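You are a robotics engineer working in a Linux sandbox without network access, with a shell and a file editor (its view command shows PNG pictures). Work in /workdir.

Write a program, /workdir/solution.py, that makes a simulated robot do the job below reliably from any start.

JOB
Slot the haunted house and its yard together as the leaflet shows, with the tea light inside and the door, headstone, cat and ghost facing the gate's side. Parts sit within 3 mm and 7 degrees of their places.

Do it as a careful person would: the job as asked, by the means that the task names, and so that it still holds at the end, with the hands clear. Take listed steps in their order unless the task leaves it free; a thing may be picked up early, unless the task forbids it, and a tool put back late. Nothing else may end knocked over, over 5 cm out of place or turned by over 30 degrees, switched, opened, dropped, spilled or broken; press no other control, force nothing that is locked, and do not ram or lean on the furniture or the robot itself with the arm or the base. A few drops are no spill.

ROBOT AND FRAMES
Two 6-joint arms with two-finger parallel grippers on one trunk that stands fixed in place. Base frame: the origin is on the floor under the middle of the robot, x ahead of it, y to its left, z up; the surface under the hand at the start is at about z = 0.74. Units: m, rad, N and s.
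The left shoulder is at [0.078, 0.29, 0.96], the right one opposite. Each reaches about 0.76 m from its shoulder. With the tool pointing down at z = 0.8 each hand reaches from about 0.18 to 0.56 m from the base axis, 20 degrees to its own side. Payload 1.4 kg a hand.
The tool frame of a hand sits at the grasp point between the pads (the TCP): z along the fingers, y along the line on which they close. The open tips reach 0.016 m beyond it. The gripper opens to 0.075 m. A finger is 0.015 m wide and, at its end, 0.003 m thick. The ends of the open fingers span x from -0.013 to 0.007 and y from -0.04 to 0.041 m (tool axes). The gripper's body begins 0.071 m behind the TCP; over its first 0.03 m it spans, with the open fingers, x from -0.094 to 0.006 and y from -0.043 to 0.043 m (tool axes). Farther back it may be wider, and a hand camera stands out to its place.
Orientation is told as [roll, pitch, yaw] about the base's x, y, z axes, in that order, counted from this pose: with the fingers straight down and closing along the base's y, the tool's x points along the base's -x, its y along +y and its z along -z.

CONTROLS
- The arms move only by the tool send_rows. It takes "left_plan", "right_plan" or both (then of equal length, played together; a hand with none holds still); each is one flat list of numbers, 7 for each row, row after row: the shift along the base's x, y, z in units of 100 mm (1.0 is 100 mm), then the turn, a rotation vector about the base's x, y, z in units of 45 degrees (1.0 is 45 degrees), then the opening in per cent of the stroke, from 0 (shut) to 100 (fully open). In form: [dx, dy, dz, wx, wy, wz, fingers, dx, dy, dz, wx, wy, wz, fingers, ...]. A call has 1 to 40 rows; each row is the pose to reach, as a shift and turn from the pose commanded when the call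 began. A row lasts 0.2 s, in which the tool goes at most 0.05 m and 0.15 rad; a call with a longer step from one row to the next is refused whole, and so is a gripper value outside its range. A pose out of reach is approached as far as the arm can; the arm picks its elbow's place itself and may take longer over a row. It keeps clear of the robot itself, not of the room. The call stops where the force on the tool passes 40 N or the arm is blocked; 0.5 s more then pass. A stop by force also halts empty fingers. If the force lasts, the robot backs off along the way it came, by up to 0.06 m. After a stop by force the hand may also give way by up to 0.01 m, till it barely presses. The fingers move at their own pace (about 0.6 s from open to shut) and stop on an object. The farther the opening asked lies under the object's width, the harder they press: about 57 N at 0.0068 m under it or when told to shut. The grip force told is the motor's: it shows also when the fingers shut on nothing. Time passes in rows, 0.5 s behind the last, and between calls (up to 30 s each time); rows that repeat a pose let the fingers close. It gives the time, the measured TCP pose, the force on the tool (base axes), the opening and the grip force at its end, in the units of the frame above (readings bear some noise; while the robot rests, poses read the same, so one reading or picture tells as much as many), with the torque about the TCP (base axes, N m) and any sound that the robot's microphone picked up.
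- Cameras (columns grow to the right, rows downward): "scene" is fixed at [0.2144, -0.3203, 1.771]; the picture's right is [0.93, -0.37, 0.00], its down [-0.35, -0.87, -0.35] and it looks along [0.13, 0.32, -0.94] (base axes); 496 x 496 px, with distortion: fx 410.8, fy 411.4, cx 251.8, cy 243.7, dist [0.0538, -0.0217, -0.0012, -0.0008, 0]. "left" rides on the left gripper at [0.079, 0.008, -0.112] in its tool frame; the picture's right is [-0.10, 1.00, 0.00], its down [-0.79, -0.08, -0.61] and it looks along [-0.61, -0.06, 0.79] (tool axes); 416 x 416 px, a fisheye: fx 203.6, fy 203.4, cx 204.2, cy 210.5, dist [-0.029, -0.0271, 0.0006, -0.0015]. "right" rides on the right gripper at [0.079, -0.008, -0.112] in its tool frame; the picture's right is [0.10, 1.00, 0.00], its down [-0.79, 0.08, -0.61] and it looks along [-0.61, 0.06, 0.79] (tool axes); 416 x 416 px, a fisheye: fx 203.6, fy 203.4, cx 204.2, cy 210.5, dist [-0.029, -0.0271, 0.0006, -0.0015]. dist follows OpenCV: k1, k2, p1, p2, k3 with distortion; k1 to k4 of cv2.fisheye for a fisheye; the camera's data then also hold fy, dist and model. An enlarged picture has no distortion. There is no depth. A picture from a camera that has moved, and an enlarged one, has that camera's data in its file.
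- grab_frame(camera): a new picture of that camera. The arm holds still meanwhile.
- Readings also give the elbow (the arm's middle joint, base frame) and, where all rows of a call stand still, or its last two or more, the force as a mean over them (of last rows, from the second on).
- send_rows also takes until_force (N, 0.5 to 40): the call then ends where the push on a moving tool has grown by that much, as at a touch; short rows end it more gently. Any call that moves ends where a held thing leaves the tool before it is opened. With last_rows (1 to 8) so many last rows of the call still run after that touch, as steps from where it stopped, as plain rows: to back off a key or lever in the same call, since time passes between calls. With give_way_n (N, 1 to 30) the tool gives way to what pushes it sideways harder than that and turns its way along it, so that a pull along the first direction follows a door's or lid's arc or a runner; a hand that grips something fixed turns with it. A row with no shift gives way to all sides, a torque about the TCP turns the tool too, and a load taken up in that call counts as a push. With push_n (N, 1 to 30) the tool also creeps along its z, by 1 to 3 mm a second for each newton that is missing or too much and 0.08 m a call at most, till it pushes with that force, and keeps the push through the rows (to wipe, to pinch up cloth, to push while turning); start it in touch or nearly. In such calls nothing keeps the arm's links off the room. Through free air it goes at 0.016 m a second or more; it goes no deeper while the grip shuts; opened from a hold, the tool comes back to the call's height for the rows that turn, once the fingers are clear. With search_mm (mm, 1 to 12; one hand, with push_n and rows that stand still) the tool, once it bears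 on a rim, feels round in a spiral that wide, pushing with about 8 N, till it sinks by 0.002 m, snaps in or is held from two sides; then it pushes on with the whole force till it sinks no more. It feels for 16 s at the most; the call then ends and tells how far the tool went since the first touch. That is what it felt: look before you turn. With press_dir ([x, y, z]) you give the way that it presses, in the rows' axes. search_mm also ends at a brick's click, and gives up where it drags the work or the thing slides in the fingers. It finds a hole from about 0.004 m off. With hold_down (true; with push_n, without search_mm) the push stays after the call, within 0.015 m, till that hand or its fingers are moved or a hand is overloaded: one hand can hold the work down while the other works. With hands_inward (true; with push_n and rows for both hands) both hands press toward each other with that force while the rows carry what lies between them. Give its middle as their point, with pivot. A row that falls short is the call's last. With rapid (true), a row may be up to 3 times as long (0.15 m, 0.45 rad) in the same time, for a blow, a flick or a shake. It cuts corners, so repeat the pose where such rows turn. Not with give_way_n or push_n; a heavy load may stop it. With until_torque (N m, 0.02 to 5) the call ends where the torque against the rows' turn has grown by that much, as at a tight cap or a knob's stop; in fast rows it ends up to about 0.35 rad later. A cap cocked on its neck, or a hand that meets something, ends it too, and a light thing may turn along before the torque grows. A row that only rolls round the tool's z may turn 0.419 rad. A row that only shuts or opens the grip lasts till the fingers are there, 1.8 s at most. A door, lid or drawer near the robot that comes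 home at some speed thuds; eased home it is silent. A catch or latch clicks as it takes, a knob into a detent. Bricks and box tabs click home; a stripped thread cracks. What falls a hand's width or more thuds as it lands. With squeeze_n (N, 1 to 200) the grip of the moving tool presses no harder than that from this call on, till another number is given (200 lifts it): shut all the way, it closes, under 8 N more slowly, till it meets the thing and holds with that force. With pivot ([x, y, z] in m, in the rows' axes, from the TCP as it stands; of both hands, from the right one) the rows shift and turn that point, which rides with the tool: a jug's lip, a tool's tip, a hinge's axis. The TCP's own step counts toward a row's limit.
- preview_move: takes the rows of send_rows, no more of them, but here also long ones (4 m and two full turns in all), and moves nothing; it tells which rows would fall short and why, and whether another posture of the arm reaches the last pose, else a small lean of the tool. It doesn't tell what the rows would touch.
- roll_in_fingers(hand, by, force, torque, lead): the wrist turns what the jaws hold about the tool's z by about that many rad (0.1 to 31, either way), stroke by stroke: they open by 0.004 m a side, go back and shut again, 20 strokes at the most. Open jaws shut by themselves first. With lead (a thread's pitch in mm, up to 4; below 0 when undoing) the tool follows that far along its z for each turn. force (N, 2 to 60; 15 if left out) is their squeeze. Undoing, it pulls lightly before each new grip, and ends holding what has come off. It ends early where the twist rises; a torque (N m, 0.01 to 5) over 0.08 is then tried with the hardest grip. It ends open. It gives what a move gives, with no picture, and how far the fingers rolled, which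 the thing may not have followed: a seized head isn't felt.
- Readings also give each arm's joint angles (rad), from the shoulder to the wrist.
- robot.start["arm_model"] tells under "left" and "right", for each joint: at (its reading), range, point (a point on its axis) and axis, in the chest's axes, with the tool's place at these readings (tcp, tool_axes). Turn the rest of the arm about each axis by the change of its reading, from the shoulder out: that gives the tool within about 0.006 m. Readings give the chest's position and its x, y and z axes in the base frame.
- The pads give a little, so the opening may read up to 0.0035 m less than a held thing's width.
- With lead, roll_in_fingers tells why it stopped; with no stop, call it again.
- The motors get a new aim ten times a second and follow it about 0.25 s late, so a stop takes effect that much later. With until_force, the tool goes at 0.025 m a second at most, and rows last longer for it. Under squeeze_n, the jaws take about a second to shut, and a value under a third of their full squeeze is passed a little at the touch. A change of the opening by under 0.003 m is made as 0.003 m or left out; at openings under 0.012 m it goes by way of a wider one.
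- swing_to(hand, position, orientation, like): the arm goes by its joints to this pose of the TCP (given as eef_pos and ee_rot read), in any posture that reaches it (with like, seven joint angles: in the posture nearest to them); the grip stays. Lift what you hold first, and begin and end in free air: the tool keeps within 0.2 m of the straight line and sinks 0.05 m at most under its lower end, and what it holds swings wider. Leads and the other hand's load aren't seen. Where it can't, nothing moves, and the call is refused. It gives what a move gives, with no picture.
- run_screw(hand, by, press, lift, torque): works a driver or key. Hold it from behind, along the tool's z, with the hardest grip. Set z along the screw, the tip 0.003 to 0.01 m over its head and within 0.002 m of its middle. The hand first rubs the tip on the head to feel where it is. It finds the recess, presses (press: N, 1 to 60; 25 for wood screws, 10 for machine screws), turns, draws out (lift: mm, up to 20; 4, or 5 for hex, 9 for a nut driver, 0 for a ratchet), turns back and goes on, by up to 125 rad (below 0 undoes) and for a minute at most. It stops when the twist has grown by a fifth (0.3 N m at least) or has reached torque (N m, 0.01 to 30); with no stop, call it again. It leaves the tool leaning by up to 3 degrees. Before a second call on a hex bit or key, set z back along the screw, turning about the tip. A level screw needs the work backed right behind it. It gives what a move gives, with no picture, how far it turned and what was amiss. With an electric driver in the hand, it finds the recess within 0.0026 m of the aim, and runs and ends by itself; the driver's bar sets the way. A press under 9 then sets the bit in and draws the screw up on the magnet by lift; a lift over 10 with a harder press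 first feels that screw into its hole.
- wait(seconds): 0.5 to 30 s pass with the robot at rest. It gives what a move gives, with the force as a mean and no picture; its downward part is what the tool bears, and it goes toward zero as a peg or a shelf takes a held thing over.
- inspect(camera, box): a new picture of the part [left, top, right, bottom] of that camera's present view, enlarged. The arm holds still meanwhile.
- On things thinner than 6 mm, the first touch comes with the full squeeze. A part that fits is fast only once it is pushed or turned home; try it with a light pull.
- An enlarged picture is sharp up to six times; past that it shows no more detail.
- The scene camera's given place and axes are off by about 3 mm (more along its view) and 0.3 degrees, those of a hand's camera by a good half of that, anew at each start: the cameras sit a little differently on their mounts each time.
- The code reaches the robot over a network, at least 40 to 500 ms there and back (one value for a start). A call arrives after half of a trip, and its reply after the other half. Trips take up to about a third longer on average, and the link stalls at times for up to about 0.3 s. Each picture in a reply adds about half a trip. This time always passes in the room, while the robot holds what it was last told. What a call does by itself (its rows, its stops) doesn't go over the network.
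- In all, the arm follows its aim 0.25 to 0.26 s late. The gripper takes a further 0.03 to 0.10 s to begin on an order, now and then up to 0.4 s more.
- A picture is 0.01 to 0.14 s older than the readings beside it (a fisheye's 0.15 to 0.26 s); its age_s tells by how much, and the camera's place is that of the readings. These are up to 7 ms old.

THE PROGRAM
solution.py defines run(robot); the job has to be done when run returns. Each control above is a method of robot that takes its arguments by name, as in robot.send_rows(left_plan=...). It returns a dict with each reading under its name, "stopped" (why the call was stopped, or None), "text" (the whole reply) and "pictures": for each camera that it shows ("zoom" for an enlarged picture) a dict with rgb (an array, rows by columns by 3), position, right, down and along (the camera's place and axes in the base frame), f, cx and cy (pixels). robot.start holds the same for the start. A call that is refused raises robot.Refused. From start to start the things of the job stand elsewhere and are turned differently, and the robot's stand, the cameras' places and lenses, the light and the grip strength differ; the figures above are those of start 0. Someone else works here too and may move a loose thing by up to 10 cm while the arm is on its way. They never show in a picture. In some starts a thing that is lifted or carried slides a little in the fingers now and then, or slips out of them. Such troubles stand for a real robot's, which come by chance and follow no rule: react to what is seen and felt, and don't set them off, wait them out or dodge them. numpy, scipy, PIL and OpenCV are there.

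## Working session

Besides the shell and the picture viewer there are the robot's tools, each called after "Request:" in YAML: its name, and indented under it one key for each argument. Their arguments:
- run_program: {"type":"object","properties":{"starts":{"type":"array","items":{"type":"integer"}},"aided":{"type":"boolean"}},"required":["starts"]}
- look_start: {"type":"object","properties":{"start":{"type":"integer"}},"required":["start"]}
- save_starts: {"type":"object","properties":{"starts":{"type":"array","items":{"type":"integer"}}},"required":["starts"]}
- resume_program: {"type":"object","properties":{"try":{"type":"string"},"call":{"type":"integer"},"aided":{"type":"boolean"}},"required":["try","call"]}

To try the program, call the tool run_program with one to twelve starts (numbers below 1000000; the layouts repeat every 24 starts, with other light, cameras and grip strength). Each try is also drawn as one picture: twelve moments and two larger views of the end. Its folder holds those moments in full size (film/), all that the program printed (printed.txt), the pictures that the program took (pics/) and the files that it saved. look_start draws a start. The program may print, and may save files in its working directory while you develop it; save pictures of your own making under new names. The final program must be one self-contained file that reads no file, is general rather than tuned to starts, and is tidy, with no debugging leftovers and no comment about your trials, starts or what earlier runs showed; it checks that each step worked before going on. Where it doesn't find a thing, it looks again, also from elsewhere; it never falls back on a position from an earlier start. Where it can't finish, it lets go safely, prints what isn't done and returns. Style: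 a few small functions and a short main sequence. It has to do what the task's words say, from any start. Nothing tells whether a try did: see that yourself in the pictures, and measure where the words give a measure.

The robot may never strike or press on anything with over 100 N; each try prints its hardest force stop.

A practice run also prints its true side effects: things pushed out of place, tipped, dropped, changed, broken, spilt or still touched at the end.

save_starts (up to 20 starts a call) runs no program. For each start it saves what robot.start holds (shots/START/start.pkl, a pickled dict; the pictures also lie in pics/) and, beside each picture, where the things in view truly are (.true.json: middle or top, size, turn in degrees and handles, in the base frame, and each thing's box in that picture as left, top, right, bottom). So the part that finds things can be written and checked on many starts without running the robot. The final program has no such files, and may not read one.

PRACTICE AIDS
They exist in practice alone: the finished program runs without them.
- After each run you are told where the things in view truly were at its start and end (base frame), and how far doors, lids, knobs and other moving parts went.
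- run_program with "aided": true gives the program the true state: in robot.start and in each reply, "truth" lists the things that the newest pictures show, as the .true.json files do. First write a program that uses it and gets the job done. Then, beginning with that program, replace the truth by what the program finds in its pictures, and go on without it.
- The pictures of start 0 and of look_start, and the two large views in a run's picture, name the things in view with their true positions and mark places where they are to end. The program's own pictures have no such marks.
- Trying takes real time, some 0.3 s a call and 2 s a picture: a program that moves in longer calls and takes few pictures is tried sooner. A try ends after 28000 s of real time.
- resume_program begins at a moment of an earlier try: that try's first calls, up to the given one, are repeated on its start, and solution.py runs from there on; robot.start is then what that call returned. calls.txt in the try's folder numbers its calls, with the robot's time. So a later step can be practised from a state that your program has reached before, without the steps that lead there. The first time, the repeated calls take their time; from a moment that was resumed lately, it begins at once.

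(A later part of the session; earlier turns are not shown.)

```bash
cd /workdir/dev; cat src/d_arm.py src/e_world.py
```

```text
# ---------------------------------------------------------------- the arms

DOWN = np.diag([-1.0, 1, -1])
LIMITS = np.array([[-2.583, 3.019], [-1.536, 2.059], [0.035, 3.054], [-1.536, 1.536], [0.035, 3.107], [-2.059, 2.059]])
FRICTION = np.array([6, 22, -18, 15, 9, 11]) * 1e-3  # how far each joint lags its command; signed to cancel at the tool
STIFFNESS = np.array([80, 80, 80, 10, 10, 10])  # N m per rad
STROKE = 75 * MM
FINGER = Solid([[(x, y, z) for z, back, thick in levels for x in (6.5, back) for y in (0, thick)] for levels in (
    [(16, -5, 3), (-5, -22, 7)], [(-5, -22, 7), (-30, -45, 14)], [(-30, -45, 14), (-52, -94, 22), (-68, -94, 22)])], 3)
OTHER_FINGER = Solid([piece * [1, -1, 1] for piece in FINGER.pieces], 3)
PALM = Solid([box((-95, 7), (-47, 47), (-68, -85)), box((-95, -15), (-29, 29), (-85, -200))], 5)
CAMERA = Solid([box((-14, 14), (-14, 14), (-27, 2)), box((-8, 8), (-6, 6), (-22, -4)) + box((-8, 8), (68, 86), (42, 60))], 4)
WRIST = Solid([box((-35, 78), (-36, 36), (-32, 35)), box((-35, 35), (-36, 36), (35, 110))], 8)
PLATFORM = Solid([box((-150, 162), (-440, 440), (825, 895))], 12)  # what the arms stand on, in the base frame
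WALLS = Solid([box((-500, 900), (585 * side, 900 * side), (0, 1500)) for side in (-1, 1)], 1000)
REST = np.array([-1.2, -0.35, 2.0, 1.49, np.pi / 2, 0])
FOREARM = Solid([box((-30, 245), (-35, 35), (20, 95))], 12)


def fingers(tool, opening):
    return [(FINGER, tool @ pose(Y * opening / 2)), (OTHER_FINGER, tool @ pose(-Y * opening / 2))]


def gripper(tool, opening):
    return [*fingers(tool, opening), (PALM, tool)]


def slack(q):
    """How far the joints are from their limits and the elbow from being straight."""
    return min((q - LIMITS[:, 0]).min(), (LIMITS[:, 1] - q).min(), (q[2] - 0.35) / 3)


def within_limits(q):
    return np.clip(q, LIMITS[:, 0] + [0, 0, 0.25, 0, 0, 0], LIMITS[:, 1])


def camera_pose(picture):
    return pose(picture["position"], np.array([picture["right"], picture["down"], picture["along"]]).T)


def enlarge(robot, name, lens, camera, points, least):
    """An enlarged picture that covers these points; lens is a plain picture of that camera."""
    local = apply(inv(camera), points)
    off_axis = np.arctan2(np.hypot(local[:, 0], local[:, 1]), local[:, 2])
    radius = np.minimum(off_axis, 0.95) if lens.get("model") == "fisheye" else np.tan(np.minimum(off_axis, 1.2))
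    size = len(lens["rgb"])
    pixels = np.clip(unit(local[:, :2]) * radius[:, None] * lens["f"] + [lens["cx"], lens["cy"]], 0, size)
    half = np.clip(np.ptp(pixels, axis=0).max() / 2 + 8, least, size / 2)
    middle = (pixels.min(0) + pixels.max(0)) / 2
    if name != "scene":  # the gripper fills the picture's lower half
        middle[1] = np.clip(lens["cy"] + 25 - half, pixels[:, 1].max() + 8 - half, middle[1])
    middle = np.clip(middle, half, size - half)
    return robot.inspect(camera=name, box=[int(v) for v in (*(middle - half), *(middle + half))])["pictures"]["zoom"]


class Arm:
    """One arm. It learns from its camera how far the hand truly lies from where the motors read it."""

    def __init__(self, robot, name):
        self.robot, self.name, self.side = robot, name, 1 if name == "left" else -1
        self.stand = np.eye(4)  # the robot's base in the job's frame
        self.lessons, self.weights = [], None
        self.lens = robot.start["pictures"][name]
        self.take(robot.start)
        self.mount = inv(self.frames(self.read)[-1]) @ camera_pose(self.lens)
        self.aim = self.sent = self.read
        self.sag, self.opening = np.zeros(6), STROKE
        self.part = self.grasp = None  # what it holds, and how
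        self.gripped = self.held = None  # that part's pose in the tool's frame: as it was gripped, and as last seen

    def frames(self, q):
        """The frames of the six joints and of the tool."""
        s, quarter = self.side, np.pi / 2
        links = [((0.06, 0.3 * s, 0.96), -s * q[0] * Z), ((0.02, 0, 0), q[1] * Y), ((0, 0, 0.264), (q[2] - quarter) * Y),
                 ((0.245, 0, 0.06), (q[3] - quarter) * Y), ((0, 0, -0.074), s * (q[4] - quarter) * X),
                 ((0, 0, 0), s * q[5] * Z), ((-0.044, 0, -0.1663), DOWN)]
        return list(itertools.accumulate([self.stand] + [pose(*link) for link in links], np.matmul))[1:]

    def joints_for(self, tool):
        """The joint angles that the motors read at this pose, or None out of reach."""
        tool = inv(self.stand) @ tool
        R = tool[:3, :3] @ DOWN
        wrist = tool[:3, 3] + R @ [0.044, 0, 0.1663] - [0.06, 0.3 * self.side, 0.96]
        heading = np.arctan2(wrist[1], wrist[0])
        R = rot(-heading * Z) @ R
        pitch = np.arctan2(R[0, 2], R[2, 2])
        out, up = np.hypot(*wrist[:2]) - 0.02 + 0.074 * np.sin(pitch), wrist[2] + 0.074 * np.cos(pitch)
        upper, lower = 0.264, np.hypot(0.245, 0.06)
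        cos = (out ** 2 + up ** 2 - upper ** 2 - lower ** 2) / (2 * upper * lower)
        if abs(cos) >= 1:
            return None
        shoulder = np.arctan2(out, up) - np.arctan2(lower * np.sqrt(1 - cos ** 2), upper + lower * cos)
        elbow = np.arccos(cos) + np.arctan2(0.06, 0.245)
        return np.array([-self.side * heading, shoulder, elbow, pitch - shoulder - elbow + np.pi,
                         np.pi / 2 - self.side * np.arcsin(R[1, 2]), self.side * np.arctan2(R[1, 0], R[1, 1])])

    # The hand's error is a Gaussian process: smooth errors of the joints, and fixed ones of the stand and the camera.

    def levers(self, q):
        """How errors of the joints, and of the stand and the camera's mount, move the tool."""
        *joints, tool = self.frames(q)
        senses = (-self.side, 1, 1, 1, self.side, self.side)
        axes = np.array([frame[:3, k] * sense for frame, k, sense in zip(joints, (2, 1, 1, 1, 0, 2), senses)])
        arms = tool[:3, 3] - np.array([frame[:3, 3] for frame in joints])
        fixed = np.zeros((6, 9))
        fixed[:3, :3], fixed[:3, 3:6], fixed[3:, 6:] = np.eye(3) * 6 * MM, tool[:3, :3] * 2 * MM, tool[:3, :3] * 0.005
        return np.c_[np.cross(axes, arms), axes].T, fixed, tool

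    @staticmethod
    def likeness(a, b):
        apart = ((a[..., None, :] - b) ** 2).sum(-1)
        return 0.03 ** 2 + 0.01 ** 2 * np.exp(-apart / 2) + 0.002 ** 2 * np.exp(-apart / 0.1)

    def learn(self, seen, doubt):
        joints, fixed, tool = self.levers(self.read)
        noise = doubt + joints @ joints.T * 0.001 ** 2
        self.lessons = self.lessons[-59:] + [(self.read, joints, fixed, gap(seen, tool), noise)]
        qs, joints, fixed, errors, noises = map(np.array, zip(*self.lessons))
        joints, fixed = joints.reshape(-1, 6), fixed.reshape(-1, 9)
        alike = joints @ joints.T * np.kron(self.likeness(qs, qs), np.ones((6, 6))) + fixed @ fixed.T
        inverse = inv(alike + block_diag(*noises))
        self.weights = qs, joints, fixed, inverse, inverse @ errors.ravel()

    def expected(self, q, with_doubt=False):
        """Where the tool truly is when the motors read q."""
        joints, fixed, tool = self.levers(q)
        doubt = joints @ joints.T * (self.likeness(q, q[None]) + 0.001 ** 2) + fixed @ fixed.T
        if self.weights:
            qs, all_joints, all_fixed, inverse, weights = self.weights
            alike = joints @ all_joints.T * np.repeat(self.likeness(q, qs), 6) + fixed @ all_fixed.T
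            tool = moved(tool, alike @ weights)
            doubt = doubt - alike @ inverse @ alike.T if with_doubt else None
        return (tool, doubt) if with_doubt else tool

    def solve(self, tool, margin=0.0):
        """The joint angles that truly put the tool at this pose, this far within their limits; else None."""
        nearer = pose(0.8 * tool[:3, 3] + 0.2 * apply(self.stand, np.array([0.06, 0.3 * self.side, 0.8])), tool[:3, :3])
        q = self.joints_for(tool)
        q = self.joints_for(nearer) if q is None else q
        for _ in range(2):
            if q is None or slack(q) < -0.25:
                return None
            q = self.joints_for(tool @ inv(self.expected(q)) @ self.frames(q)[-1])
        return q if q is not None and slack(q) > margin else None

    def along(self, tools):
        """The joint angles for a row of poses."""
        path = [self.solve(tool) for tool in tools]
        if any(q is None for q in path):
            raise Trouble("a pose is out of reach")
        return path

    def pressing(self, tool, point, force):
        """The joint angles to aim at, so that at this pose of the tool a point of it presses with this force."""
        q = self.along([tool])[0]
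        return q + self.levers(q)[0].T @ np.r_[force, np.cross(point - tool[:3, 3], force)] / STIFFNESS

    def bodies(self, q, opening):
        """The solids of hand, camera, wrist and forearm."""
        frames, tool = self.frames(q), self.expected(q)
        return [*gripper(tool, opening), (CAMERA, tool @ self.mount), (WRIST, tool @ inv(frames[6]) @ frames[4]),
                (FOREARM, frames[2])]

    def take(self, reply):
        """Notes a reply's readings."""
        R = Rotation.from_euler("xyz", reply[self.name + "_ee_rot"]).as_matrix() @ DOWN
        read = self.joints_for(self.stand @ pose(reply[self.name + "_eef_pos"], R))
        coarse = np.delete(reply[self.name + "_joint angles"], 2)
        self.read = read if read is not None and abs(read - coarse).max() < 0.01 else coarse
        self.width = reply[self.name + "_grip_width"]
        self.tool, self.doubt = self.expected(self.read, True)

    def play(self, path, opening=None, **options):
        """Sends joint angles as rows. Returns whether they ran to their end."""
        self.opening = self.opening if opening is None else opening
        for first in range(0, len(path), 40):
            start, rows = inv(self.stand) @ self.frames(self.sent)[-1], []
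            for q in path[first:first + 40]:
                step = gap(inv(self.stand) @ self.frames(within_limits(q + self.sag))[-1], start)
                rows += [*step[:3] * 10, *step[3:] * 4 / np.pi, 100 * self.opening / STROKE]
            reply = self.robot.send_rows(**{self.name + "_plan": [float(v) for v in rows]}, **options)
            self.aim, self.sent = q, within_limits(q + self.sag)
            self.take(reply)
            if reply["stopped"]:
                print(f"The {self.name} arm was stopped: {reply['stopped']}")
                self.aim = self.sent = self.read
                return False
        return True

    def between(self, a, b, pace):
        """Rows from a to b through the joints' space, the tool going at most pace a row."""
        way = [self.frames(a + (b - a) * share)[-1] for share in np.linspace(0, 1, 7)]
        longest = max(np.linalg.norm(gap(*pair).reshape(2, 3), axis=1) @ [1, 0.35] for pair in zip(way, way[1:]))
        count = max(1, int(np.ceil(6 * longest / pace)))
        return [a + (b - a) * (k + 1) / count for k in range(count)]

    def shaken(self, path, strength=1.0, fade=0):
        """The path with a slight tremble that keeps the joints from sticking, and some rows in which it fades."""
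        sizes = [strength] * len(path) + list(np.linspace(1.6 * strength, 0.4, fade))
        path = [*path, *[path[-1]] * fade]
        return [q + FRICTION * size * (-1) ** k for k, (q, size) in enumerate(zip(path, sizes))] + [path[-1]]

    def note_sag(self):
        """Once the arm has settled in free air, what it falls short of its aim is added to later commands."""
        self.sag = np.clip(self.sag + 0.6 * (self.aim - self.read), -0.02, 0.02)

    def picture(self, points, least):
        camera = self.tool @ self.mount
        screens = [(*body, 2.5 * MM) for body in gripper(self.tool, self.width)]
        return View(enlarge(self.robot, self.name, self.lens, camera, points, least), camera, screens)

    def has_hold(self):
        return self.width > MM and -4.5 * MM < self.width - self.grasp.width < 4 * MM

    def parked(self):
        return self.aim[0] < REST[0] + 0.01


# ---------------------------------------------------------------- the work as it stands

TABLE = -8 * MM
LEAFLET = [(x, y, z) for y in (-300, 300) for x, z in ((325, -8), (600, -8), (600, 300), (480, 300))]
ROOM = Solid([box((-200, 600), (-800, 800), (-40, -8)), LEAFLET], 1000)


def clearance(bodies, obstacles, enough):
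    """The least distance between two lists of bodies (roughly), counted up to enough."""
    least = enough
    for solid, T in bodies:
        centre = apply(T, solid.middle)
        for other, U in obstacles:
            if np.linalg.norm(centre - apply(U, other.middle)) < solid.radius + other.radius + least:
                M = inv(U) @ T
                least = min(least, other.nearest(apply(M, solid.points), least))
                if other.radius < 0.2:
                    least = min(least, solid.nearest(apply(inv(M), other.points), least))
    return least


class Work:
    """The robot, its cameras and what is known of every part."""

    def __init__(self, robot):
        self.robot = robot
        self.arms = [Arm(robot, "left"), Arm(robot, "right")]
        self.lens = robot.start["pictures"]["scene"]
        self.camera = camera_pose(self.lens)
        self.parts = make_kit()

    def bodies(self, *but):
        """The parts that stand or lie somewhere."""
        but = [*but, *[arm.part for arm in self.arms]]
        return [(part.solid, part.pose) for part in self.parts if part.pose is not None and part not in but]

    def screens(self, *but):
        """What may stand between a camera and a part: other parts, and the robot where it is parked."""
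        parked = [body for arm in self.arms if arm.parked() for body in arm.bodies(arm.aim, arm.opening)]
        return [*self.bodies(*but), *parked, (PLATFORM, self.arms[0].stand)]

    def obstacles(self, part=None, at_its_turn=False):
        """Everything but this part that an arm may hit: now, or once the parts before it are fitted."""
        fitted = self.parts[:self.parts.index(part)] if at_its_turn else []
        stand = self.arms[0].stand
        return [*self.bodies(part, *fitted), *[(other.solid, other.place) for other in fitted],
                (JIG, np.eye(4)), (ROOM, np.eye(4)), (PLATFORM, stand), (WALLS, stand)]

    def swing_aside(self, arm):
        """Folds the arm and turns it to the robot's side, out of the scene camera's way."""
        folded, aside = np.r_[arm.aim[0], REST[1:]], np.r_[-1.85, REST[1:]]
        if not arm.play(arm.between(arm.aim, folded, 0.04) + arm.between(folded, aside, 0.04)):
            raise Trouble("the arm was stopped on its way")

    def stand_aside(self):
        for arm in self.arms:
            if not arm.parked():
                self.travel(arm, REST, settle=False)
        for arm in self.arms:
            self.swing_aside(arm)

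    def scene(self, points):
        return View(enlarge(self.robot, "scene", self.lens, self.camera, points, 45), self.camera)

    def find_board(self):
        """Finds the green plate with the scene camera, and makes its frame the frame of all that follows."""
        view = self.scene(np.array(box((0.15, 0.7), (-0.3, 0.3), (0.76,))))
        xs, ys = np.meshgrid(np.arange(0.1, 0.8, 0.002), np.arange(-0.45, 0.45, 0.002), indexing="ij")
        ground = np.dstack([xs, ys, np.full_like(xs, 0.74 - TABLE + TOP * MM)])
        red, green, _ = np.log(view.colours(view.project(ground)) + 8).transpose(2, 0, 1)
        best = (-np.inf,)
        for turn in np.arange(-44, 45, 2):
            plate, around = (cv2.fillConvexPoly(np.zeros((181, 181), np.float32), np.int32(
                cv2.boxPoints(((90, 90), size, float(-turn)))), 1) for size in ((130, 90), (160, 120)))
            match = cv2.filter2D(green - red, -1, plate / plate.sum() - (around - plate) / (around - plate).sum())
            best = max(best, (match.max(), turn, match.argmax()))
        board = pose(ground.reshape(-1, 3)[best[2]] - Z * TOP * MM, Z * best[1] * DEG)
        doubt = spread((6, 6, 8), (0.4, 0.4, 2))
        for _ in range(2):
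            view = self.scene(apply(board, np.array(box((-0.14, 0.2), (-0.2, 0.34), (0,)))))
            racked = [(solid, board @ T, MM) for solid, T in self.bodies()]
            step, _, found = fit([Edges(view, [(JIG, board)], racked)], board[:3, 3], doubt)
            board = moved(board, step)
            if found > 0.45:
                break
        else:
            raise Trouble("the board is not to be seen")
        self.camera = inv(board) @ self.camera
        for arm in self.arms:
            arm.stand = inv(pose(board[:3, 3], Z * np.arctan2(board[1, 0], board[0, 0])))
            arm.tool, arm.doubt = arm.expected(arm.read, True)
        return found

    def locate(self, arm, points, least=80):
        """Takes a picture of these points with the arm's camera, and finds the hand's pose from the jig's edges."""
        view = arm.picture(points, least)
        others = [*view.screens, *[(*body, MM) for body in self.bodies()]]
        others += [(arm.part.solid, arm.tool @ arm.held, 2 * MM)] if arm.part else []
        pivot = arm.tool[:3, 3]
        step, told, found = fit([Edges(view, [(JIG, np.eye(4))], others)], pivot, arm.doubt * 2)
        if found > 0.45:
            motion = inv(motions_of(step[None], pivot)[0])
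            arm.tool = motion @ arm.tool
            arm.learn(arm.tool, inv(told + inv(arm.doubt) * 0.01))
            arm.doubt = inv(told + inv(arm.doubt))
            view.camera, view.screens = motion @ view.camera, [(solid, motion @ T, m) for solid, T, m in view.screens]
        view.found, view.step = found, step
        return view

    def first_looks(self, arm):
        """Learns the arm's errors roughly, well above the plate."""
        for turn, height in ((0.3, 0.16), (1.2, 0.13), (0.8, 0.15)):
            options = [arm.solve(pose([x, y * arm.side, height], rot(Y * -lean) @ rot(Z * -turn * arm.side) @ DOWN), 0.05)
                       for lean in (0.2, 0.4) for x, y in ((0, 0.04), (-0.04, 0.08), (-0.08, 0.12))]
            self.travel(arm, next(q for q in options if q is not None))
            self.locate(arm, np.array(box((-0.13, 0.1), (-0.14, 0.2), (0,))))

    def see(self, view, part, T, doubt):
        """A part's pose in a picture, given a guess and its middle's covariance, and the share of its edges found."""
        others = [*view.screens, *[(*body, 0.5 * MM) for body in self.bodies(part)], (JIG, np.eye(4), -0.5 * MM)]
        pivot = part.middle(T)
        step, told, found = fit([Edges(view, [(part.solid, T)], others)], pivot, doubt)
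        return motions_of(step[None], pivot)[0] @ T, found

    def viewpoints(self, part, T, wish=None, distances=(0.21, 0.27, 0.35)):
        """Poses from which a hand's camera sees the part well, the best first, as (arm, joint angles, direction)."""
        target, points, options = apply(T, part.solid.middle), apply(T, part.solid.points[::9]), []
        obstacles, screens = [*self.obstacles(part), (part.solid, T)], self.bodies(part)
        line = rot(Y * -0.3) @ Z
        for arm, heading, lean, distance in itertools.product(
                self.arms, np.arange(-120, 121, 30) * DEG, (0, 0.4, 0.8, 1.15), distances):
            R = rot(Z * heading) @ rot(Y * -lean) @ DOWN
            q = arm.solve(pose(target - R @ (arm.mount[:3, 3] + line * distance), R), 0.06)
            if q is not None:
                way, eye = R @ line, target - R @ line * distance
                cost = 6 * distance + 0.5 * arm.parked() + 0.2 * abs(q - arm.aim).max()
                cost += 2 * np.linalg.norm(way - wish) if wish is not None else 2 * abs(way[2] + 0.7)
                cost += 4 * np.any([solid.hides(apply(inv(U), eye), apply(inv(U), points), 0) for solid, U in screens], 0).mean()
                options.append((cost, arm, q, way))
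        for _, arm, q, way in sorted(options, key=lambda option: option[0]):
            if clearance(arm.bodies(q, arm.opening), obstacles, 0.03) > 0.022:
                yield arm, q, way

    def room(self, arm, q, opening, obstacles, enough):
        """How much room the arm and what it holds have at these joint angles."""
        bodies = arm.bodies(q, opening)
        return clearance(bodies + ([(arm.part.solid, bodies[2][1] @ arm.held)] if arm.part else []), obstacles, enough)

    def travel(self, arm, goal, opening=None, settle=True):
        """Goes through free air to these joint angles, after the other arm has made way."""
        other = self.arms[1 - self.arms.index(arm)]
        if goal is not REST and not other.parked():
            self.travel(other, REST, settle=False)
        if arm.parked():
            arm.play(arm.between(arm.aim, REST, 0.04))
        opening = arm.opening if opening is None else opening
        obstacles, width = self.obstacles(), max(opening, arm.width)
        ends = [self.room(arm, q, width, obstacles, 0.02) for q in (arm.aim, goal)]

        def free(path):
            tools = np.array([arm.frames(q)[-1][:3, 3] for q in (arm.aim, *path)])
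            gone = np.cumsum(np.linalg.norm(np.diff(tools, axis=0), axis=1))
            needed = np.minimum(np.minimum(ends[0] + 0.25 * gone, ends[1] + 0.25 * (gone[-1] - gone)) - 2 * MM, 0.018)
            return all(self.room(arm, path[k], width, obstacles, 0.02) > needed[k]
                       for k in np.random.default_rng(0).permutation(len(path)))

        for corners in self.ways(arm, goal):
            legs = list(zip([arm.aim, *corners], [*corners, goal]))
            if free([q for leg in legs for q in arm.between(*leg, 0.015)]):
                path = [q for leg in legs for q in [*arm.between(*leg, 0.042), leg[1]]]
                if not arm.play(path + (arm.shaken([goal], fade=10) if settle else []), opening):
                    raise Trouble("the arm was stopped on its way")
                return arm.note_sag() if settle else None
        raise Trouble("there is no free way")

    @staticmethod
    def ways(arm, goal):
        """Lists of corners for a way to the goal, the simplest first."""
        def lifted(q, height):
            for share in (0, 0.3, 0.6):
                above = arm.solve(raised(arm.expected(q), height * (1 - share)), 0.02)
                if above is not None:
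                    return above - [0, 2.2 * height * share, 0, 0, 0, 0]
            return q - [0, 2.2 * height, 0, 0, 0, 0]

        yield []
        for a, b in sorted(itertools.product((0, 0.03, 0.06, 0.1, 0.14), repeat=2), key=sum)[1:]:
            yield [lifted(q, height) for q, height in ((arm.aim, a), (goal, b)) if height]
        for height, pull in itertools.product((0.03, 0.07, 0.12), (0.5, 1)):
            corners = [lifted(q, height) for q in (arm.aim, goal)]
            yield [corners[0], *[q + pull * (REST - q) * [0, 1, 1, 1, 1, 1] for q in corners], corners[1]]
```

```bash
cd /workdir/dev; cat src/g_plan.py src/h_build.py src/i_main.py
```

```text
# ---------------------------------------------------------------- planning

Move = collections.namedtuple("Move", "cost arm grasp start goal")
NO_MOVE = Move(np.inf, None, None, None, None)
EASY = 6.5  # a move that costs less needs no detour


def backed(tool, distance):
    return tool @ pose(-Z * distance)


def approach_length(solid, grasp):
    """How far the open hand has to draw back to be clear of the part."""
    for distance in np.arange(0.03, 0.1, 0.01):
        if clearance(fingers(backed(grasp.tool, distance), 0), [(solid, np.eye(4))], 0.02) > 0.011:
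            break
    return distance


def release_opening(grasp):
    return min(grasp.width + 0.009, STROKE)


def leeway(bodies, obstacles, enough):
    """An arm's clearance, given that its fingertips may come close to the ground."""
    ground = [(solid, raised(T, -4.5 * MM) if solid in (JIG, ROOM) else T) for solid, T in obstacles]
    return clearance(bodies[2:], obstacles, clearance(bodies[:2], ground, enough))


class Stop:
    """Poses, any one of which will do, at which a part is taken up or set down; it is lifted by rise (mm) there."""

    def __init__(self, part, poses, obstacles, rise, taking):
        self.part, self.poses, self.obstacles, self.rise, self.taking = part, poses, obstacles, rise, taking
        self.leaning, self.known = [], {}  # a pinch can lean a part that stands in a rack toward the robot

    def rate(self, arm, grasp, T):
        """What it costs to hold the part so, to come or go, and to lift it; infinite if that is impossible."""
        tool, opening = T @ grasp.tool, grasp.opening if self.taking else release_opening(grasp)
        room, least_slack = clearance(gripper(grasp.tool, opening)[2:], [(self.part.solid, np.eye(4))], 0.012), 1
        for on_the_way in (tool, raised(tool, self.rise * MM), backed(tool, 0.05)):
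            q = arm.solve(on_the_way, 0.03)
            room = 0 if q is None else leeway(arm.bodies(q, opening), self.obstacles, room)
            if room < 1.5 * MM:
                return np.inf
            least_slack = min(least_slack, slack(q))
        return (0.012 / room - 1) * 0.8 + max(0, 0.25 - least_slack) * 8

    def best(self, arm, grasp):
        """The least cost of a grasp here, and the pose that has it."""
        key = arm.name, id(grasp)
            best, options = (np.inf, None), []
            for cost, T in [(0, T) for T in self.poses] + [(0.6, T) for T in self.leaning if grasp.flat]:
                q = arm.joints_for(backed(T @ grasp.tool, 0.02)) if T[2] @ grasp.tool[:, 2] < -0.25 else None
                if q is not None and slack(q) > -0.1:
                    options.append((cost + 0.1 * abs(q[5]), T))
            for cost, T in sorted(options, key=lambda option: option[0]):
                if cost < best[0]:
                    best = min(best, (cost + self.rate(arm, grasp, T), T), key=lambda rated: rated[0])
            self.known[key] = best


def source(part, obstacles, T=None):
    """Where a part is taken up, now or from a station T."""
    T = part.pose if T is None else T
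    stop = Stop(part, part.turns(T), obstacles, part.rise + 8 if part.at_home(T) else 22, True)
    if part.rack and T[2, 2] > 0.97 and T[2, 3] < 2 * MM:
        stop.leaning = part.turns(about(T[:3, 3] + Z * 4 * MM, Y * (-6 * DEG - np.arcsin(T[0, 2]))) @ T)
    return stop


def target(work, part):
    return Stop(part, part.turns(part.place), work.obstacles(part, True), part.rise + 9, False)


def best_move(work, first, second, limit=np.inf):
    """The best way to carry a part from one stop to the other that costs less than limit."""
    best, part = NO_MOVE, first.part
    for grasp, arm in itertools.product(part.grasps, work.arms):
        cost = grasp.cost + 0.2 * arm.parked()
        cost += 2 * sum(move.arm is arm and abs(move.grasp.tool - grasp.tool).max() < 0.25 for move in part.failed)
        for stop in sorted((first, second), key=lambda stop: -len(stop.known)):
            cost += stop.best(arm, grasp)[0] if cost < limit else 0
        if cost < limit:
            best, limit = Move(cost, arm, grasp, first.best(arm, grasp)[1], second.best(arm, grasp)[1]), cost
    return best


def stations(work, part, tilt=0):
    """Poses at which a part may be put down for a while, the freest first: in a slot if it is flat, else on the board."""
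    if part.rack:
        base = np.ptp(part.solid.corners[part.solid.corners[:, 2] < TAB * MM / 2, 1])
        spots = [pose([other.rack[0] * MM, other.rack[1] * MM, 0]) for other in work.parts if other.rack]
        spots += [other.place @ pose(Y * np.sign(other.place[1, 3]) * (other.foot[1] * MM - base - 0.008) / 2)
                  for other in work.parts[-2:] if base < other.foot[1] * MM - 0.008]
        turns = [pose(turn=Z * np.pi * k) for k in range(2 // part.alike)]
    else:
        spots = [pose([x * MM, y * MM, 0]) for x in range(-80, 141, 55) for y in (-185, -235, -285, 200)]
        turns = [pose(turn=Z * heading * DEG) @ part.solid.resting(Y * tilt * DEG)
                 for heading in np.arange(0, 360 if tilt else 360 / part.alike, 30)]
    around = [*work.obstacles(part), *work.obstacles(part, True)]
    around = [body for body in around if body[0] not in (JIG, ROOM)]
    found = [(clearance([(part.solid, spot @ turn)], around, 0.09), spot @ turn) for spot in spots for turn in turns]
    return [T for room, T in sorted(found, key=lambda option: -option[0])
            if room > 0.022 and (part.rack or clearance([(part.solid, raised(T, 3 * MM))], [(JIG, np.eye(4))], 0.01) > 2 * MM)]


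def blocks(work, part, T):
    """Whether the part, put down at T, would be in the way of one that is fitted before it."""
    def possible(other):
        start = source(other, work.obstacles(other, True))
        return best_move(work, start, target(work, other), EASY).arm is not None

    earlier = [other for other in work.parts[:work.parts.index(part)] if not other.done and other.pose is not None]
    now, part.pose = part.pose, T
    hindered = [other for other in earlier if not possible(other)]
    part.pose = now
    return any(map(possible, hindered))


def detour(work, part, limit):
    """The first of two moves, by way of a station, that together cost less than limit."""
    here, there = source(part, work.obstacles(part)), target(work, part)
    least = best_move(work, here, here).cost / 2
    best = NO_MOVE
    for tilt in (0, 90) if part.pose[2, 2] < 0.7 and not part.rack else (0,):
        for count, T in enumerate(stations(work, part, tilt) if least < limit and best.arm is None else []):
            if best.arm and (count > 12 or best.cost < 2 * least + 1.5):
                break
            first = best_move(work, here, Stop(part, part.turns(T), here.obstacles, 20, False), limit)
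            if first.arm:
                second = best_move(work, source(part, there.obstacles, T), there, limit - first.cost)
                if second.arm and not blocks(work, part, T):
                    best = first._replace(cost=first.cost + second.cost)
                    limit = best.cost
    return best


def plan(work, part):
    """The next move for a part: to its place where that will be easy at its turn, else to a station if that is better."""
    direct = best_move(work, source(part, work.obstacles(part, True)), target(work, part))
    if direct.cost < EASY:
        return direct
    return min(direct, detour(work, part, direct.cost), key=lambda move: move.cost)


def in_the_way(work, part):
    """The fewest unfitted neighbours without which the part could be taken."""
    others = [other for other in work.parts if other is not part and not other.done and other.pose is not None]
    others = sorted(others, key=lambda other: np.linalg.norm(gap(other.pose, part.pose)[:2]))[:4]
    for some in [some for count in (0, 1, 2) for some in itertools.combinations(others, count)]:
        gone = [other.pose for other in some]
        here = source(part, [body for body in work.obstacles(part) if not any(body[1] is T for T in gone)])
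        if best_move(work, here, here, 22).arm:
            return some
    return ()


# ---------------------------------------------------------------- taking and fitting

def glide(arm, tool, pace=0.006, fade=10, free=True):
    """Moves the tool straight to a pose, trembling slightly, and lets it settle there."""
    start = arm.expected(arm.aim)
    step = gap(tool, start)
    count = int(np.ceil(max(np.linalg.norm(step[:3]) / pace, np.linalg.norm(step[3:]) / (4 * pace), 1)))
    if not arm.play(arm.shaken(arm.along(straight(start, tool, count)), fade=fade)):
        raise Trouble("the hand was stopped")
    if fade and free:
        arm.note_sag()


def look_again(work, arm, part):
    """Makes sure with the hand's camera that the part is still there, and notes its exact pose."""
    view = work.locate(arm, part.outline(part.pose))
    if part.slot is None:
        seen, found = work.see(view, part, part.pose, resting_doubt(part, part.pose, 0.5))
    else:
        seen, found = work.see(view, part, part.slot, spread((0.4, 1.5, 0.3), (0.2, 4.5, 0.6), part.slot, part.middle(part.slot)))
    trace("pre", view, part=part.name, T=seen, found=found, d=gap(seen, part.pose))
    if found < 0.42:
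        part.examined = False
        raise Trouble(f"the {part.name} is not where it was")
    part.pose = seen


def close_in(work, arm, part, move):
    """Brings the open hand round the part. Returns the pose that the part is to have between the fingers."""
    grasp, start = move.grasp, move.start
    distance = approach_length(part.solid, grasp)
    for _ in range(3):
        before = backed(start @ grasp.tool, distance)
        work.travel(arm, arm.along([before])[0], grasp.opening)
        look_again(work, arm, part)
        start = source(part, work.obstacles(part)).best(arm, grasp)[1]
        if start is None:
            raise Trouble(f"the {part.name} can't be taken so")
        if (abs(gap(backed(start @ grasp.tool, distance), before)) < [0.014] * 3 + [0.17] * 3).all():
            break
    else:
        raise Trouble(f"the {part.name} doesn't keep its place")
    part.pose = min(part.turns(part.pose), key=lambda T: abs(T - start).max())
    if grasp.width > 6 * MM:
        glide(arm, backed(start @ grasp.tool, min(distance, 0.022)))
        look_again(work, arm, part)
        start = part.pose = min(part.turns(part.pose), key=lambda T: abs(T - start).max())
    else:
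        centred = pose((part.pose @ grasp.tool)[:3, 3], (start @ grasp.tool)[:3, :3])
        glide(arm, backed(centred, distance - 0.005), fade=0)
        glide(arm, backed(centred, 0.004), 0.007, fade=0)
    glide(arm, start @ grasp.tool, free=False)
    return start


def take(work, part, move):
    """Grips the part and lifts it."""
    arm, grasp = move.arm, move.grasp
    start = close_in(work, arm, part, move)
    miss = gap(arm.tool, start @ grasp.tool)
    arm.grasp = grasp
    arm.play([arm.aim] * 5, 0.0)
    trace("grip", None, width=arm.width, d=miss)
    if not arm.has_hold():
        part.examined = False
        let_go(arm, part, grasp.opening)
        raise Trouble(f"the fingers missed the {part.name}")
    off = inv(start @ grasp.tool) @ arm.tool
    arm.held = arm.gripped = inv(grasp.tool @ pose(off[:3, 3] * [1, 0, 1], rotvec(off[:3, :3]) * Y))
    arm.part, part.slot = part, None
    glide(arm, raised(arm.tool, source(part, []).rise * MM), 0.005, fade=0)


def check_hold(work, arm):
    """Finds the hand's pose and the held part's pose in it; the part may have slid."""
    part = arm.part
    if not arm.has_hold():
        raise Trouble(f"the {part.name} has slipped")
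    view = work.locate(arm, part.outline(arm.tool @ arm.held))
    guess = arm.tool @ arm.gripped
    tilts = np.array([0.4, 1.2, 0.4] if arm.grasp.flat else [2, 3, 2])
    seen, found = work.see(view, part, guess, spread((1.2, 0.5, 1), tilts, arm.tool, part.middle(guess)))
    if found < 0.8:
        slid, found_slid = work.see(view, part, guess, spread((5, 0.5, 5), tilts + Y * 9, arm.tool, part.middle(guess)))
        trace("slid?", None, found=found_slid, d=gap(inv(arm.tool) @ slid, arm.gripped))
        if found_slid > found + 0.12:
            seen, found, arm.gripped = slid, found_slid, inv(arm.tool) @ slid
    trace("hold", view, part=part.name, T=seen, found=found, d=gap(inv(arm.tool) @ seen, arm.gripped), width=arm.width)
    if found > 0.35:
        arm.held = inv(arm.tool) @ seen


class Seating:
    """How a held part finds its place: tilted so that one corner leads, and pressed with small, set forces."""

    def __init__(self, arm, goal):
        part, self.arm, self.goal = arm.part, arm, goal
        home = part.at_home(goal)
        self.foot, self.depth, self.rise = (part.foot, part.depth, part.rise) if home else ((4, 0), 8.5, 8.5)
        eye = apply(inv(arm.held), arm.mount[:3, 3])
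        signs = np.r_[np.where(eye[:2] < 0, -1, 1), 0]
        if self.foot is None:
            way, corner = -Y * signs[1], Y * signs[1] * max(part.notches)
            tilt = np.cross(way, Z) * (5 if len(part.notches) == 1 else 2.5)
        elif len(self.foot) == 1:
            way = unit(eye * [1, 1, 0])
            corner, tilt = way * self.foot[0] / 2, np.cross(Z, way) * 6
        else:
            signs = signs * (np.r_[self.foot, 0] > 0)
            way, corner = unit(signs), signs * np.r_[self.foot, 0] / 2
            tilt = np.cross(Z, signs * np.clip(200 / np.r_[np.add(self.foot, 1), 1], 4, (5, 7, 7)))
        self.corner = apply(goal, (corner + Z * part.sole) * MM)
        self.way, self.tilt = goal[:3, :3] @ way, goal[:3, :3] @ tilt * DEG
        lead = 3 if part.solid is CROWN and home else 1.8
        self.hover = dict(height=self.rise + 3.5, shift=-lead, lean=0 if self.foot is None else 1)
        self.state = {}

    def tool(self, height, shift=0, lean=0, twist=0):
        """The tool's pose with the corner so high and so far on (mm), and the part leant and twisted (degrees)."""
        turn = about(self.corner, self.tilt * lean + Z * twist * DEG)
        return pose((Z * height + self.way * shift) * MM) @ turn @ self.goal @ inv(self.arm.held)

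    def aim(self, down=0, on=0, aside=0, **place):
        """The joint angles to aim at for a pose and for forces (N) down, on along the corner's way and aside."""
        share = np.array([place["lean"], place["lean"], 1])
        point = self.goal[:3, 3] + (self.corner - self.goal[:3, 3]) * share + Z * place["height"] * MM
        return self.arm.pressing(self.tool(**place), point, self.way * on + np.cross(Z, self.way) * aside - Z * down)

    def off(self):
        """How far the leading corner is from its place, in mm."""
        return (apply(self.arm.tool @ self.arm.held @ inv(self.goal), self.corner) - self.corner) / MM

    def run(self, *stages):
        """Goes through stages, each a number of rows and the values that change in them; returns the corner's height."""
        path = []
        for count, changes in stages:
            before, self.state = self.state, {**self.state, **changes}
            for share in (np.arange(count) + 1) / count:
                path.append(self.aim(**{name: before.get(name, 0) * (1 - share) + value * share
                                        for name, value in self.state.items()}))
        if not self.arm.play(self.arm.shaken(path)):
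            raise Trouble("the hand was stopped")
        trace("stage", None, d=np.r_[self.off() * MM, gap(self.arm.tool @ self.arm.held, self.goal)[3:]],
              s=" ".join(f"{n[0]}{v:.1f}" for n, v in self.state.items() if v))
        return self.off()[2]

    def enter(self):
        """Sets the corner in, slides it home and rights the part there."""
        self.state = self.hover
        if self.foot is None:
            self.run((10, dict(height=self.depth + 4)), (3, dict(height=self.depth + 2, lean=1)))
        height = self.run((2, dict(height=self.depth)), (3, dict(down=2.5)), (6, dict(on=2, shift=0)))
        height = self.run((3, dict(height=height, on=3, twist=1.5)), (3, dict(twist=-1.5)), (2, dict(twist=0)))
        return self.run((6, dict(height=height, lean=0, down=3.5)), (2, dict(twist=1.5)), (3, dict(twist=-1.5, on=1.5)),
                        (2, dict(twist=0, on=0)))

    def press_home(self, height):
        """Presses the part down with a wiggle that grows while it sticks."""
        size = 1.0
        for _ in range(10):
            if height < 0.5 or size > (1.2 if height < 2.5 else 2.2):
                break
            before = height
            height = self.run((3, dict(height=max(height - 2, 0), down=2 + 2 * size, on=size, twist=size, lean=0.1 * size)),
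                              (3, dict(on=0, aside=size, twist=-size, lean=0)),
                              (3, dict(on=-size, aside=0, twist=size, lean=-0.1 * size)),
                              (3, dict(on=0, aside=-size, twist=-size, lean=0)), (2, dict(aside=0, twist=0)))
            size += 0.5 * (height > before - 2)
        return height


def seat(work, arm, goal):
    """Fits the held part into its place, or into a rack or slot. Returns whether it went in."""
    way = Seating(arm, goal)
    work.travel(arm, arm.along([raised(way.tool(**way.hover), 5 * MM)])[0])
    check_hold(work, arm)
    for _ in range(3):
        glide(arm, way.tool(**way.hover), 0.004)
        check_hold(work, arm)
        trace("hover", None, d=gap(arm.tool, way.tool(**way.hover)), way=way.way)
        height = way.press_home(way.enter())
        way.run((4, dict(height=height, down=0.5)))
        check_hold(work, arm)
        trace("end", None, d=gap(arm.tool @ arm.held, goal))
        if gap(arm.tool @ arm.held, goal)[2] < 4.5 * MM:
            return True
        way.run((2 + int(max(way.rise - height, 0)) // 4, dict(height=way.rise + 6, down=0)))
    return False


def set_down(work, arm, goal):
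    """Lowers the held part onto level ground."""
    work.travel(arm, arm.along([raised(goal @ inv(arm.held), 15 * MM)])[0])
    check_hold(work, arm)
    tool = goal @ inv(arm.held)
    glide(arm, tool, 0.003, fade=0)
    arm.play(arm.shaken([arm.pressing(tool, arm.part.middle(goal), -1.5 * Z)] * 4))
    return True


def let_go(arm, part, opening):
    """Opens the fingers and draws them back."""
    arm.play([arm.aim] * 3, opening)
    arm.part = None
    glide(arm, backed(arm.tool, approach_length(part.solid, arm.grasp)), 0.008, fade=4, free=False)


def check_place(work, arm, part, goal):
    """Whether the part that was let go sits in its place."""
    view = work.locate(arm, part.outline(goal))
    seen, found = work.see(view, part, goal, spread((0.4, 0.4, 2.5), (0.8, 1.5, 0.8), goal, part.middle(goal)))
    trace("after", view, part=part.name, T=seen, found=found, d=gap(seen, goal))
    part.done = found > 0.4 and part.middle(seen)[2] - part.middle(goal)[2] < 2.5 * MM
    part.pose, part.examined = goal if part.done else seen, found > 0.55


def put(work, arm, goal):
    """Puts the held part in its place or on a station, and lets go. Returns whether it got there."""
    part = arm.part
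    home = part.at_home(goal)
    if not (seat if home or part.rack else set_down)(work, arm, goal):
        return False
    part.pose, part.slot = (goal, None) if home else (arm.tool @ arm.held, goal if part.rack else None)
    let_go(arm, part, release_opening(arm.grasp) + 2 * MM * (arm.grasp.width < 0.06))
    if home:
        check_place(work, arm, part, goal)
    return True


# ---------------------------------------------------------------- the job

def carry(work, part, move):
    """Makes a move. A part that won't go where it should is put back."""
    arm, back = move.arm, move.start if part.slot is None else part.slot
    trace("MOVE", None, part=part.name, arm=arm.name, cost=move.cost, z=move.grasp.tool[:3, 2], at=move.grasp.tool[:3, 3] / MM,
          w=move.grasp.width / MM, to=move.goal[:3, 3] / MM)
    try:
        take(work, part, move)
    except Trouble as trouble:
        if arm.part is None:
            part.failed += [move] * part.examined
            raise
        print(f"{part.name}: {trouble}")
    back = min(part.turns(back), key=lambda T: abs(T - move.start).max())
    for goal in (move.goal, move.goal, back, back):
        try:
            if not arm.has_hold() or put(work, arm, goal):
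                break
        except Trouble as trouble:
            print(f"{part.name}: {trouble}")
            if arm.part is None:
                return
    if goal is back:
        part.failed.append(move)
    if arm.part:
        part.pose, part.examined = None, False
        arm.play([arm.aim] * 3, move.grasp.opening)
        arm.part = None
        raise Trouble("it is no longer held")


def advance(work, part, early):
    """Does the next thing that brings a part nearer to its place. Returns False if there is none to do now."""
    if part.pose is None:
        spot_from_afar(work, [part])
        search_with_hands(work, [part])
        return part.pose is not None
    move = plan(work, part)
    if early and move.arm and part.at_home(move.goal):
        part.ready = part.pose
        return False
    if not part.examined:
        examine(work, part)
    elif move.arm:
        carry(work, part, move)
    else:
        moves = [(other, detour(work, other, np.inf)) for other in in_the_way(work, part)]
        moves = [(other, move) for other, move in moves if move.arm]
        for other, move in moves[:1]:
            carry(work, other, move) if other.examined else examine(work, other)
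        return bool(moves)
    return True


def bring(work, part, early=False):
    """Brings a part to its place or, if it is early, only to where it can be fetched at its turn."""
    for _ in range(12):
        try:
            if part.done or (early and part.ready is part.pose) or not advance(work, part, early):
                return
        except Trouble as trouble:
            print(f"{part.name}: {trouble}")


def prepare(work):
    """Clears the view, finds the board and the loose parts, and gets to know the arms."""
    for arm in work.arms:
        work.swing_aside(arm)
    work.find_board()
    loose = [part for part in work.parts if part.pose is None]
    spot_from_afar(work, loose)
    for arm in work.arms:
        work.first_looks(arm)
    search_with_hands(work, loose)


def run(robot):
    work = Work(robot)
    try:
        prepare(work)
        for k, part in enumerate(work.parts):
            for later in work.parts[k + 1:]:
                bring(work, later, early=True)
            bring(work, part)
            if not part.done:
                break
        work.stand_aside()
    except (Trouble, robot.Refused) as trouble:
        print(f"Stopped: {trouble}")
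    missing = [part.name for part in work.parts if not part.done]
    print("Not in place: " + ", ".join(missing) if missing else "All parts are in place.")
```

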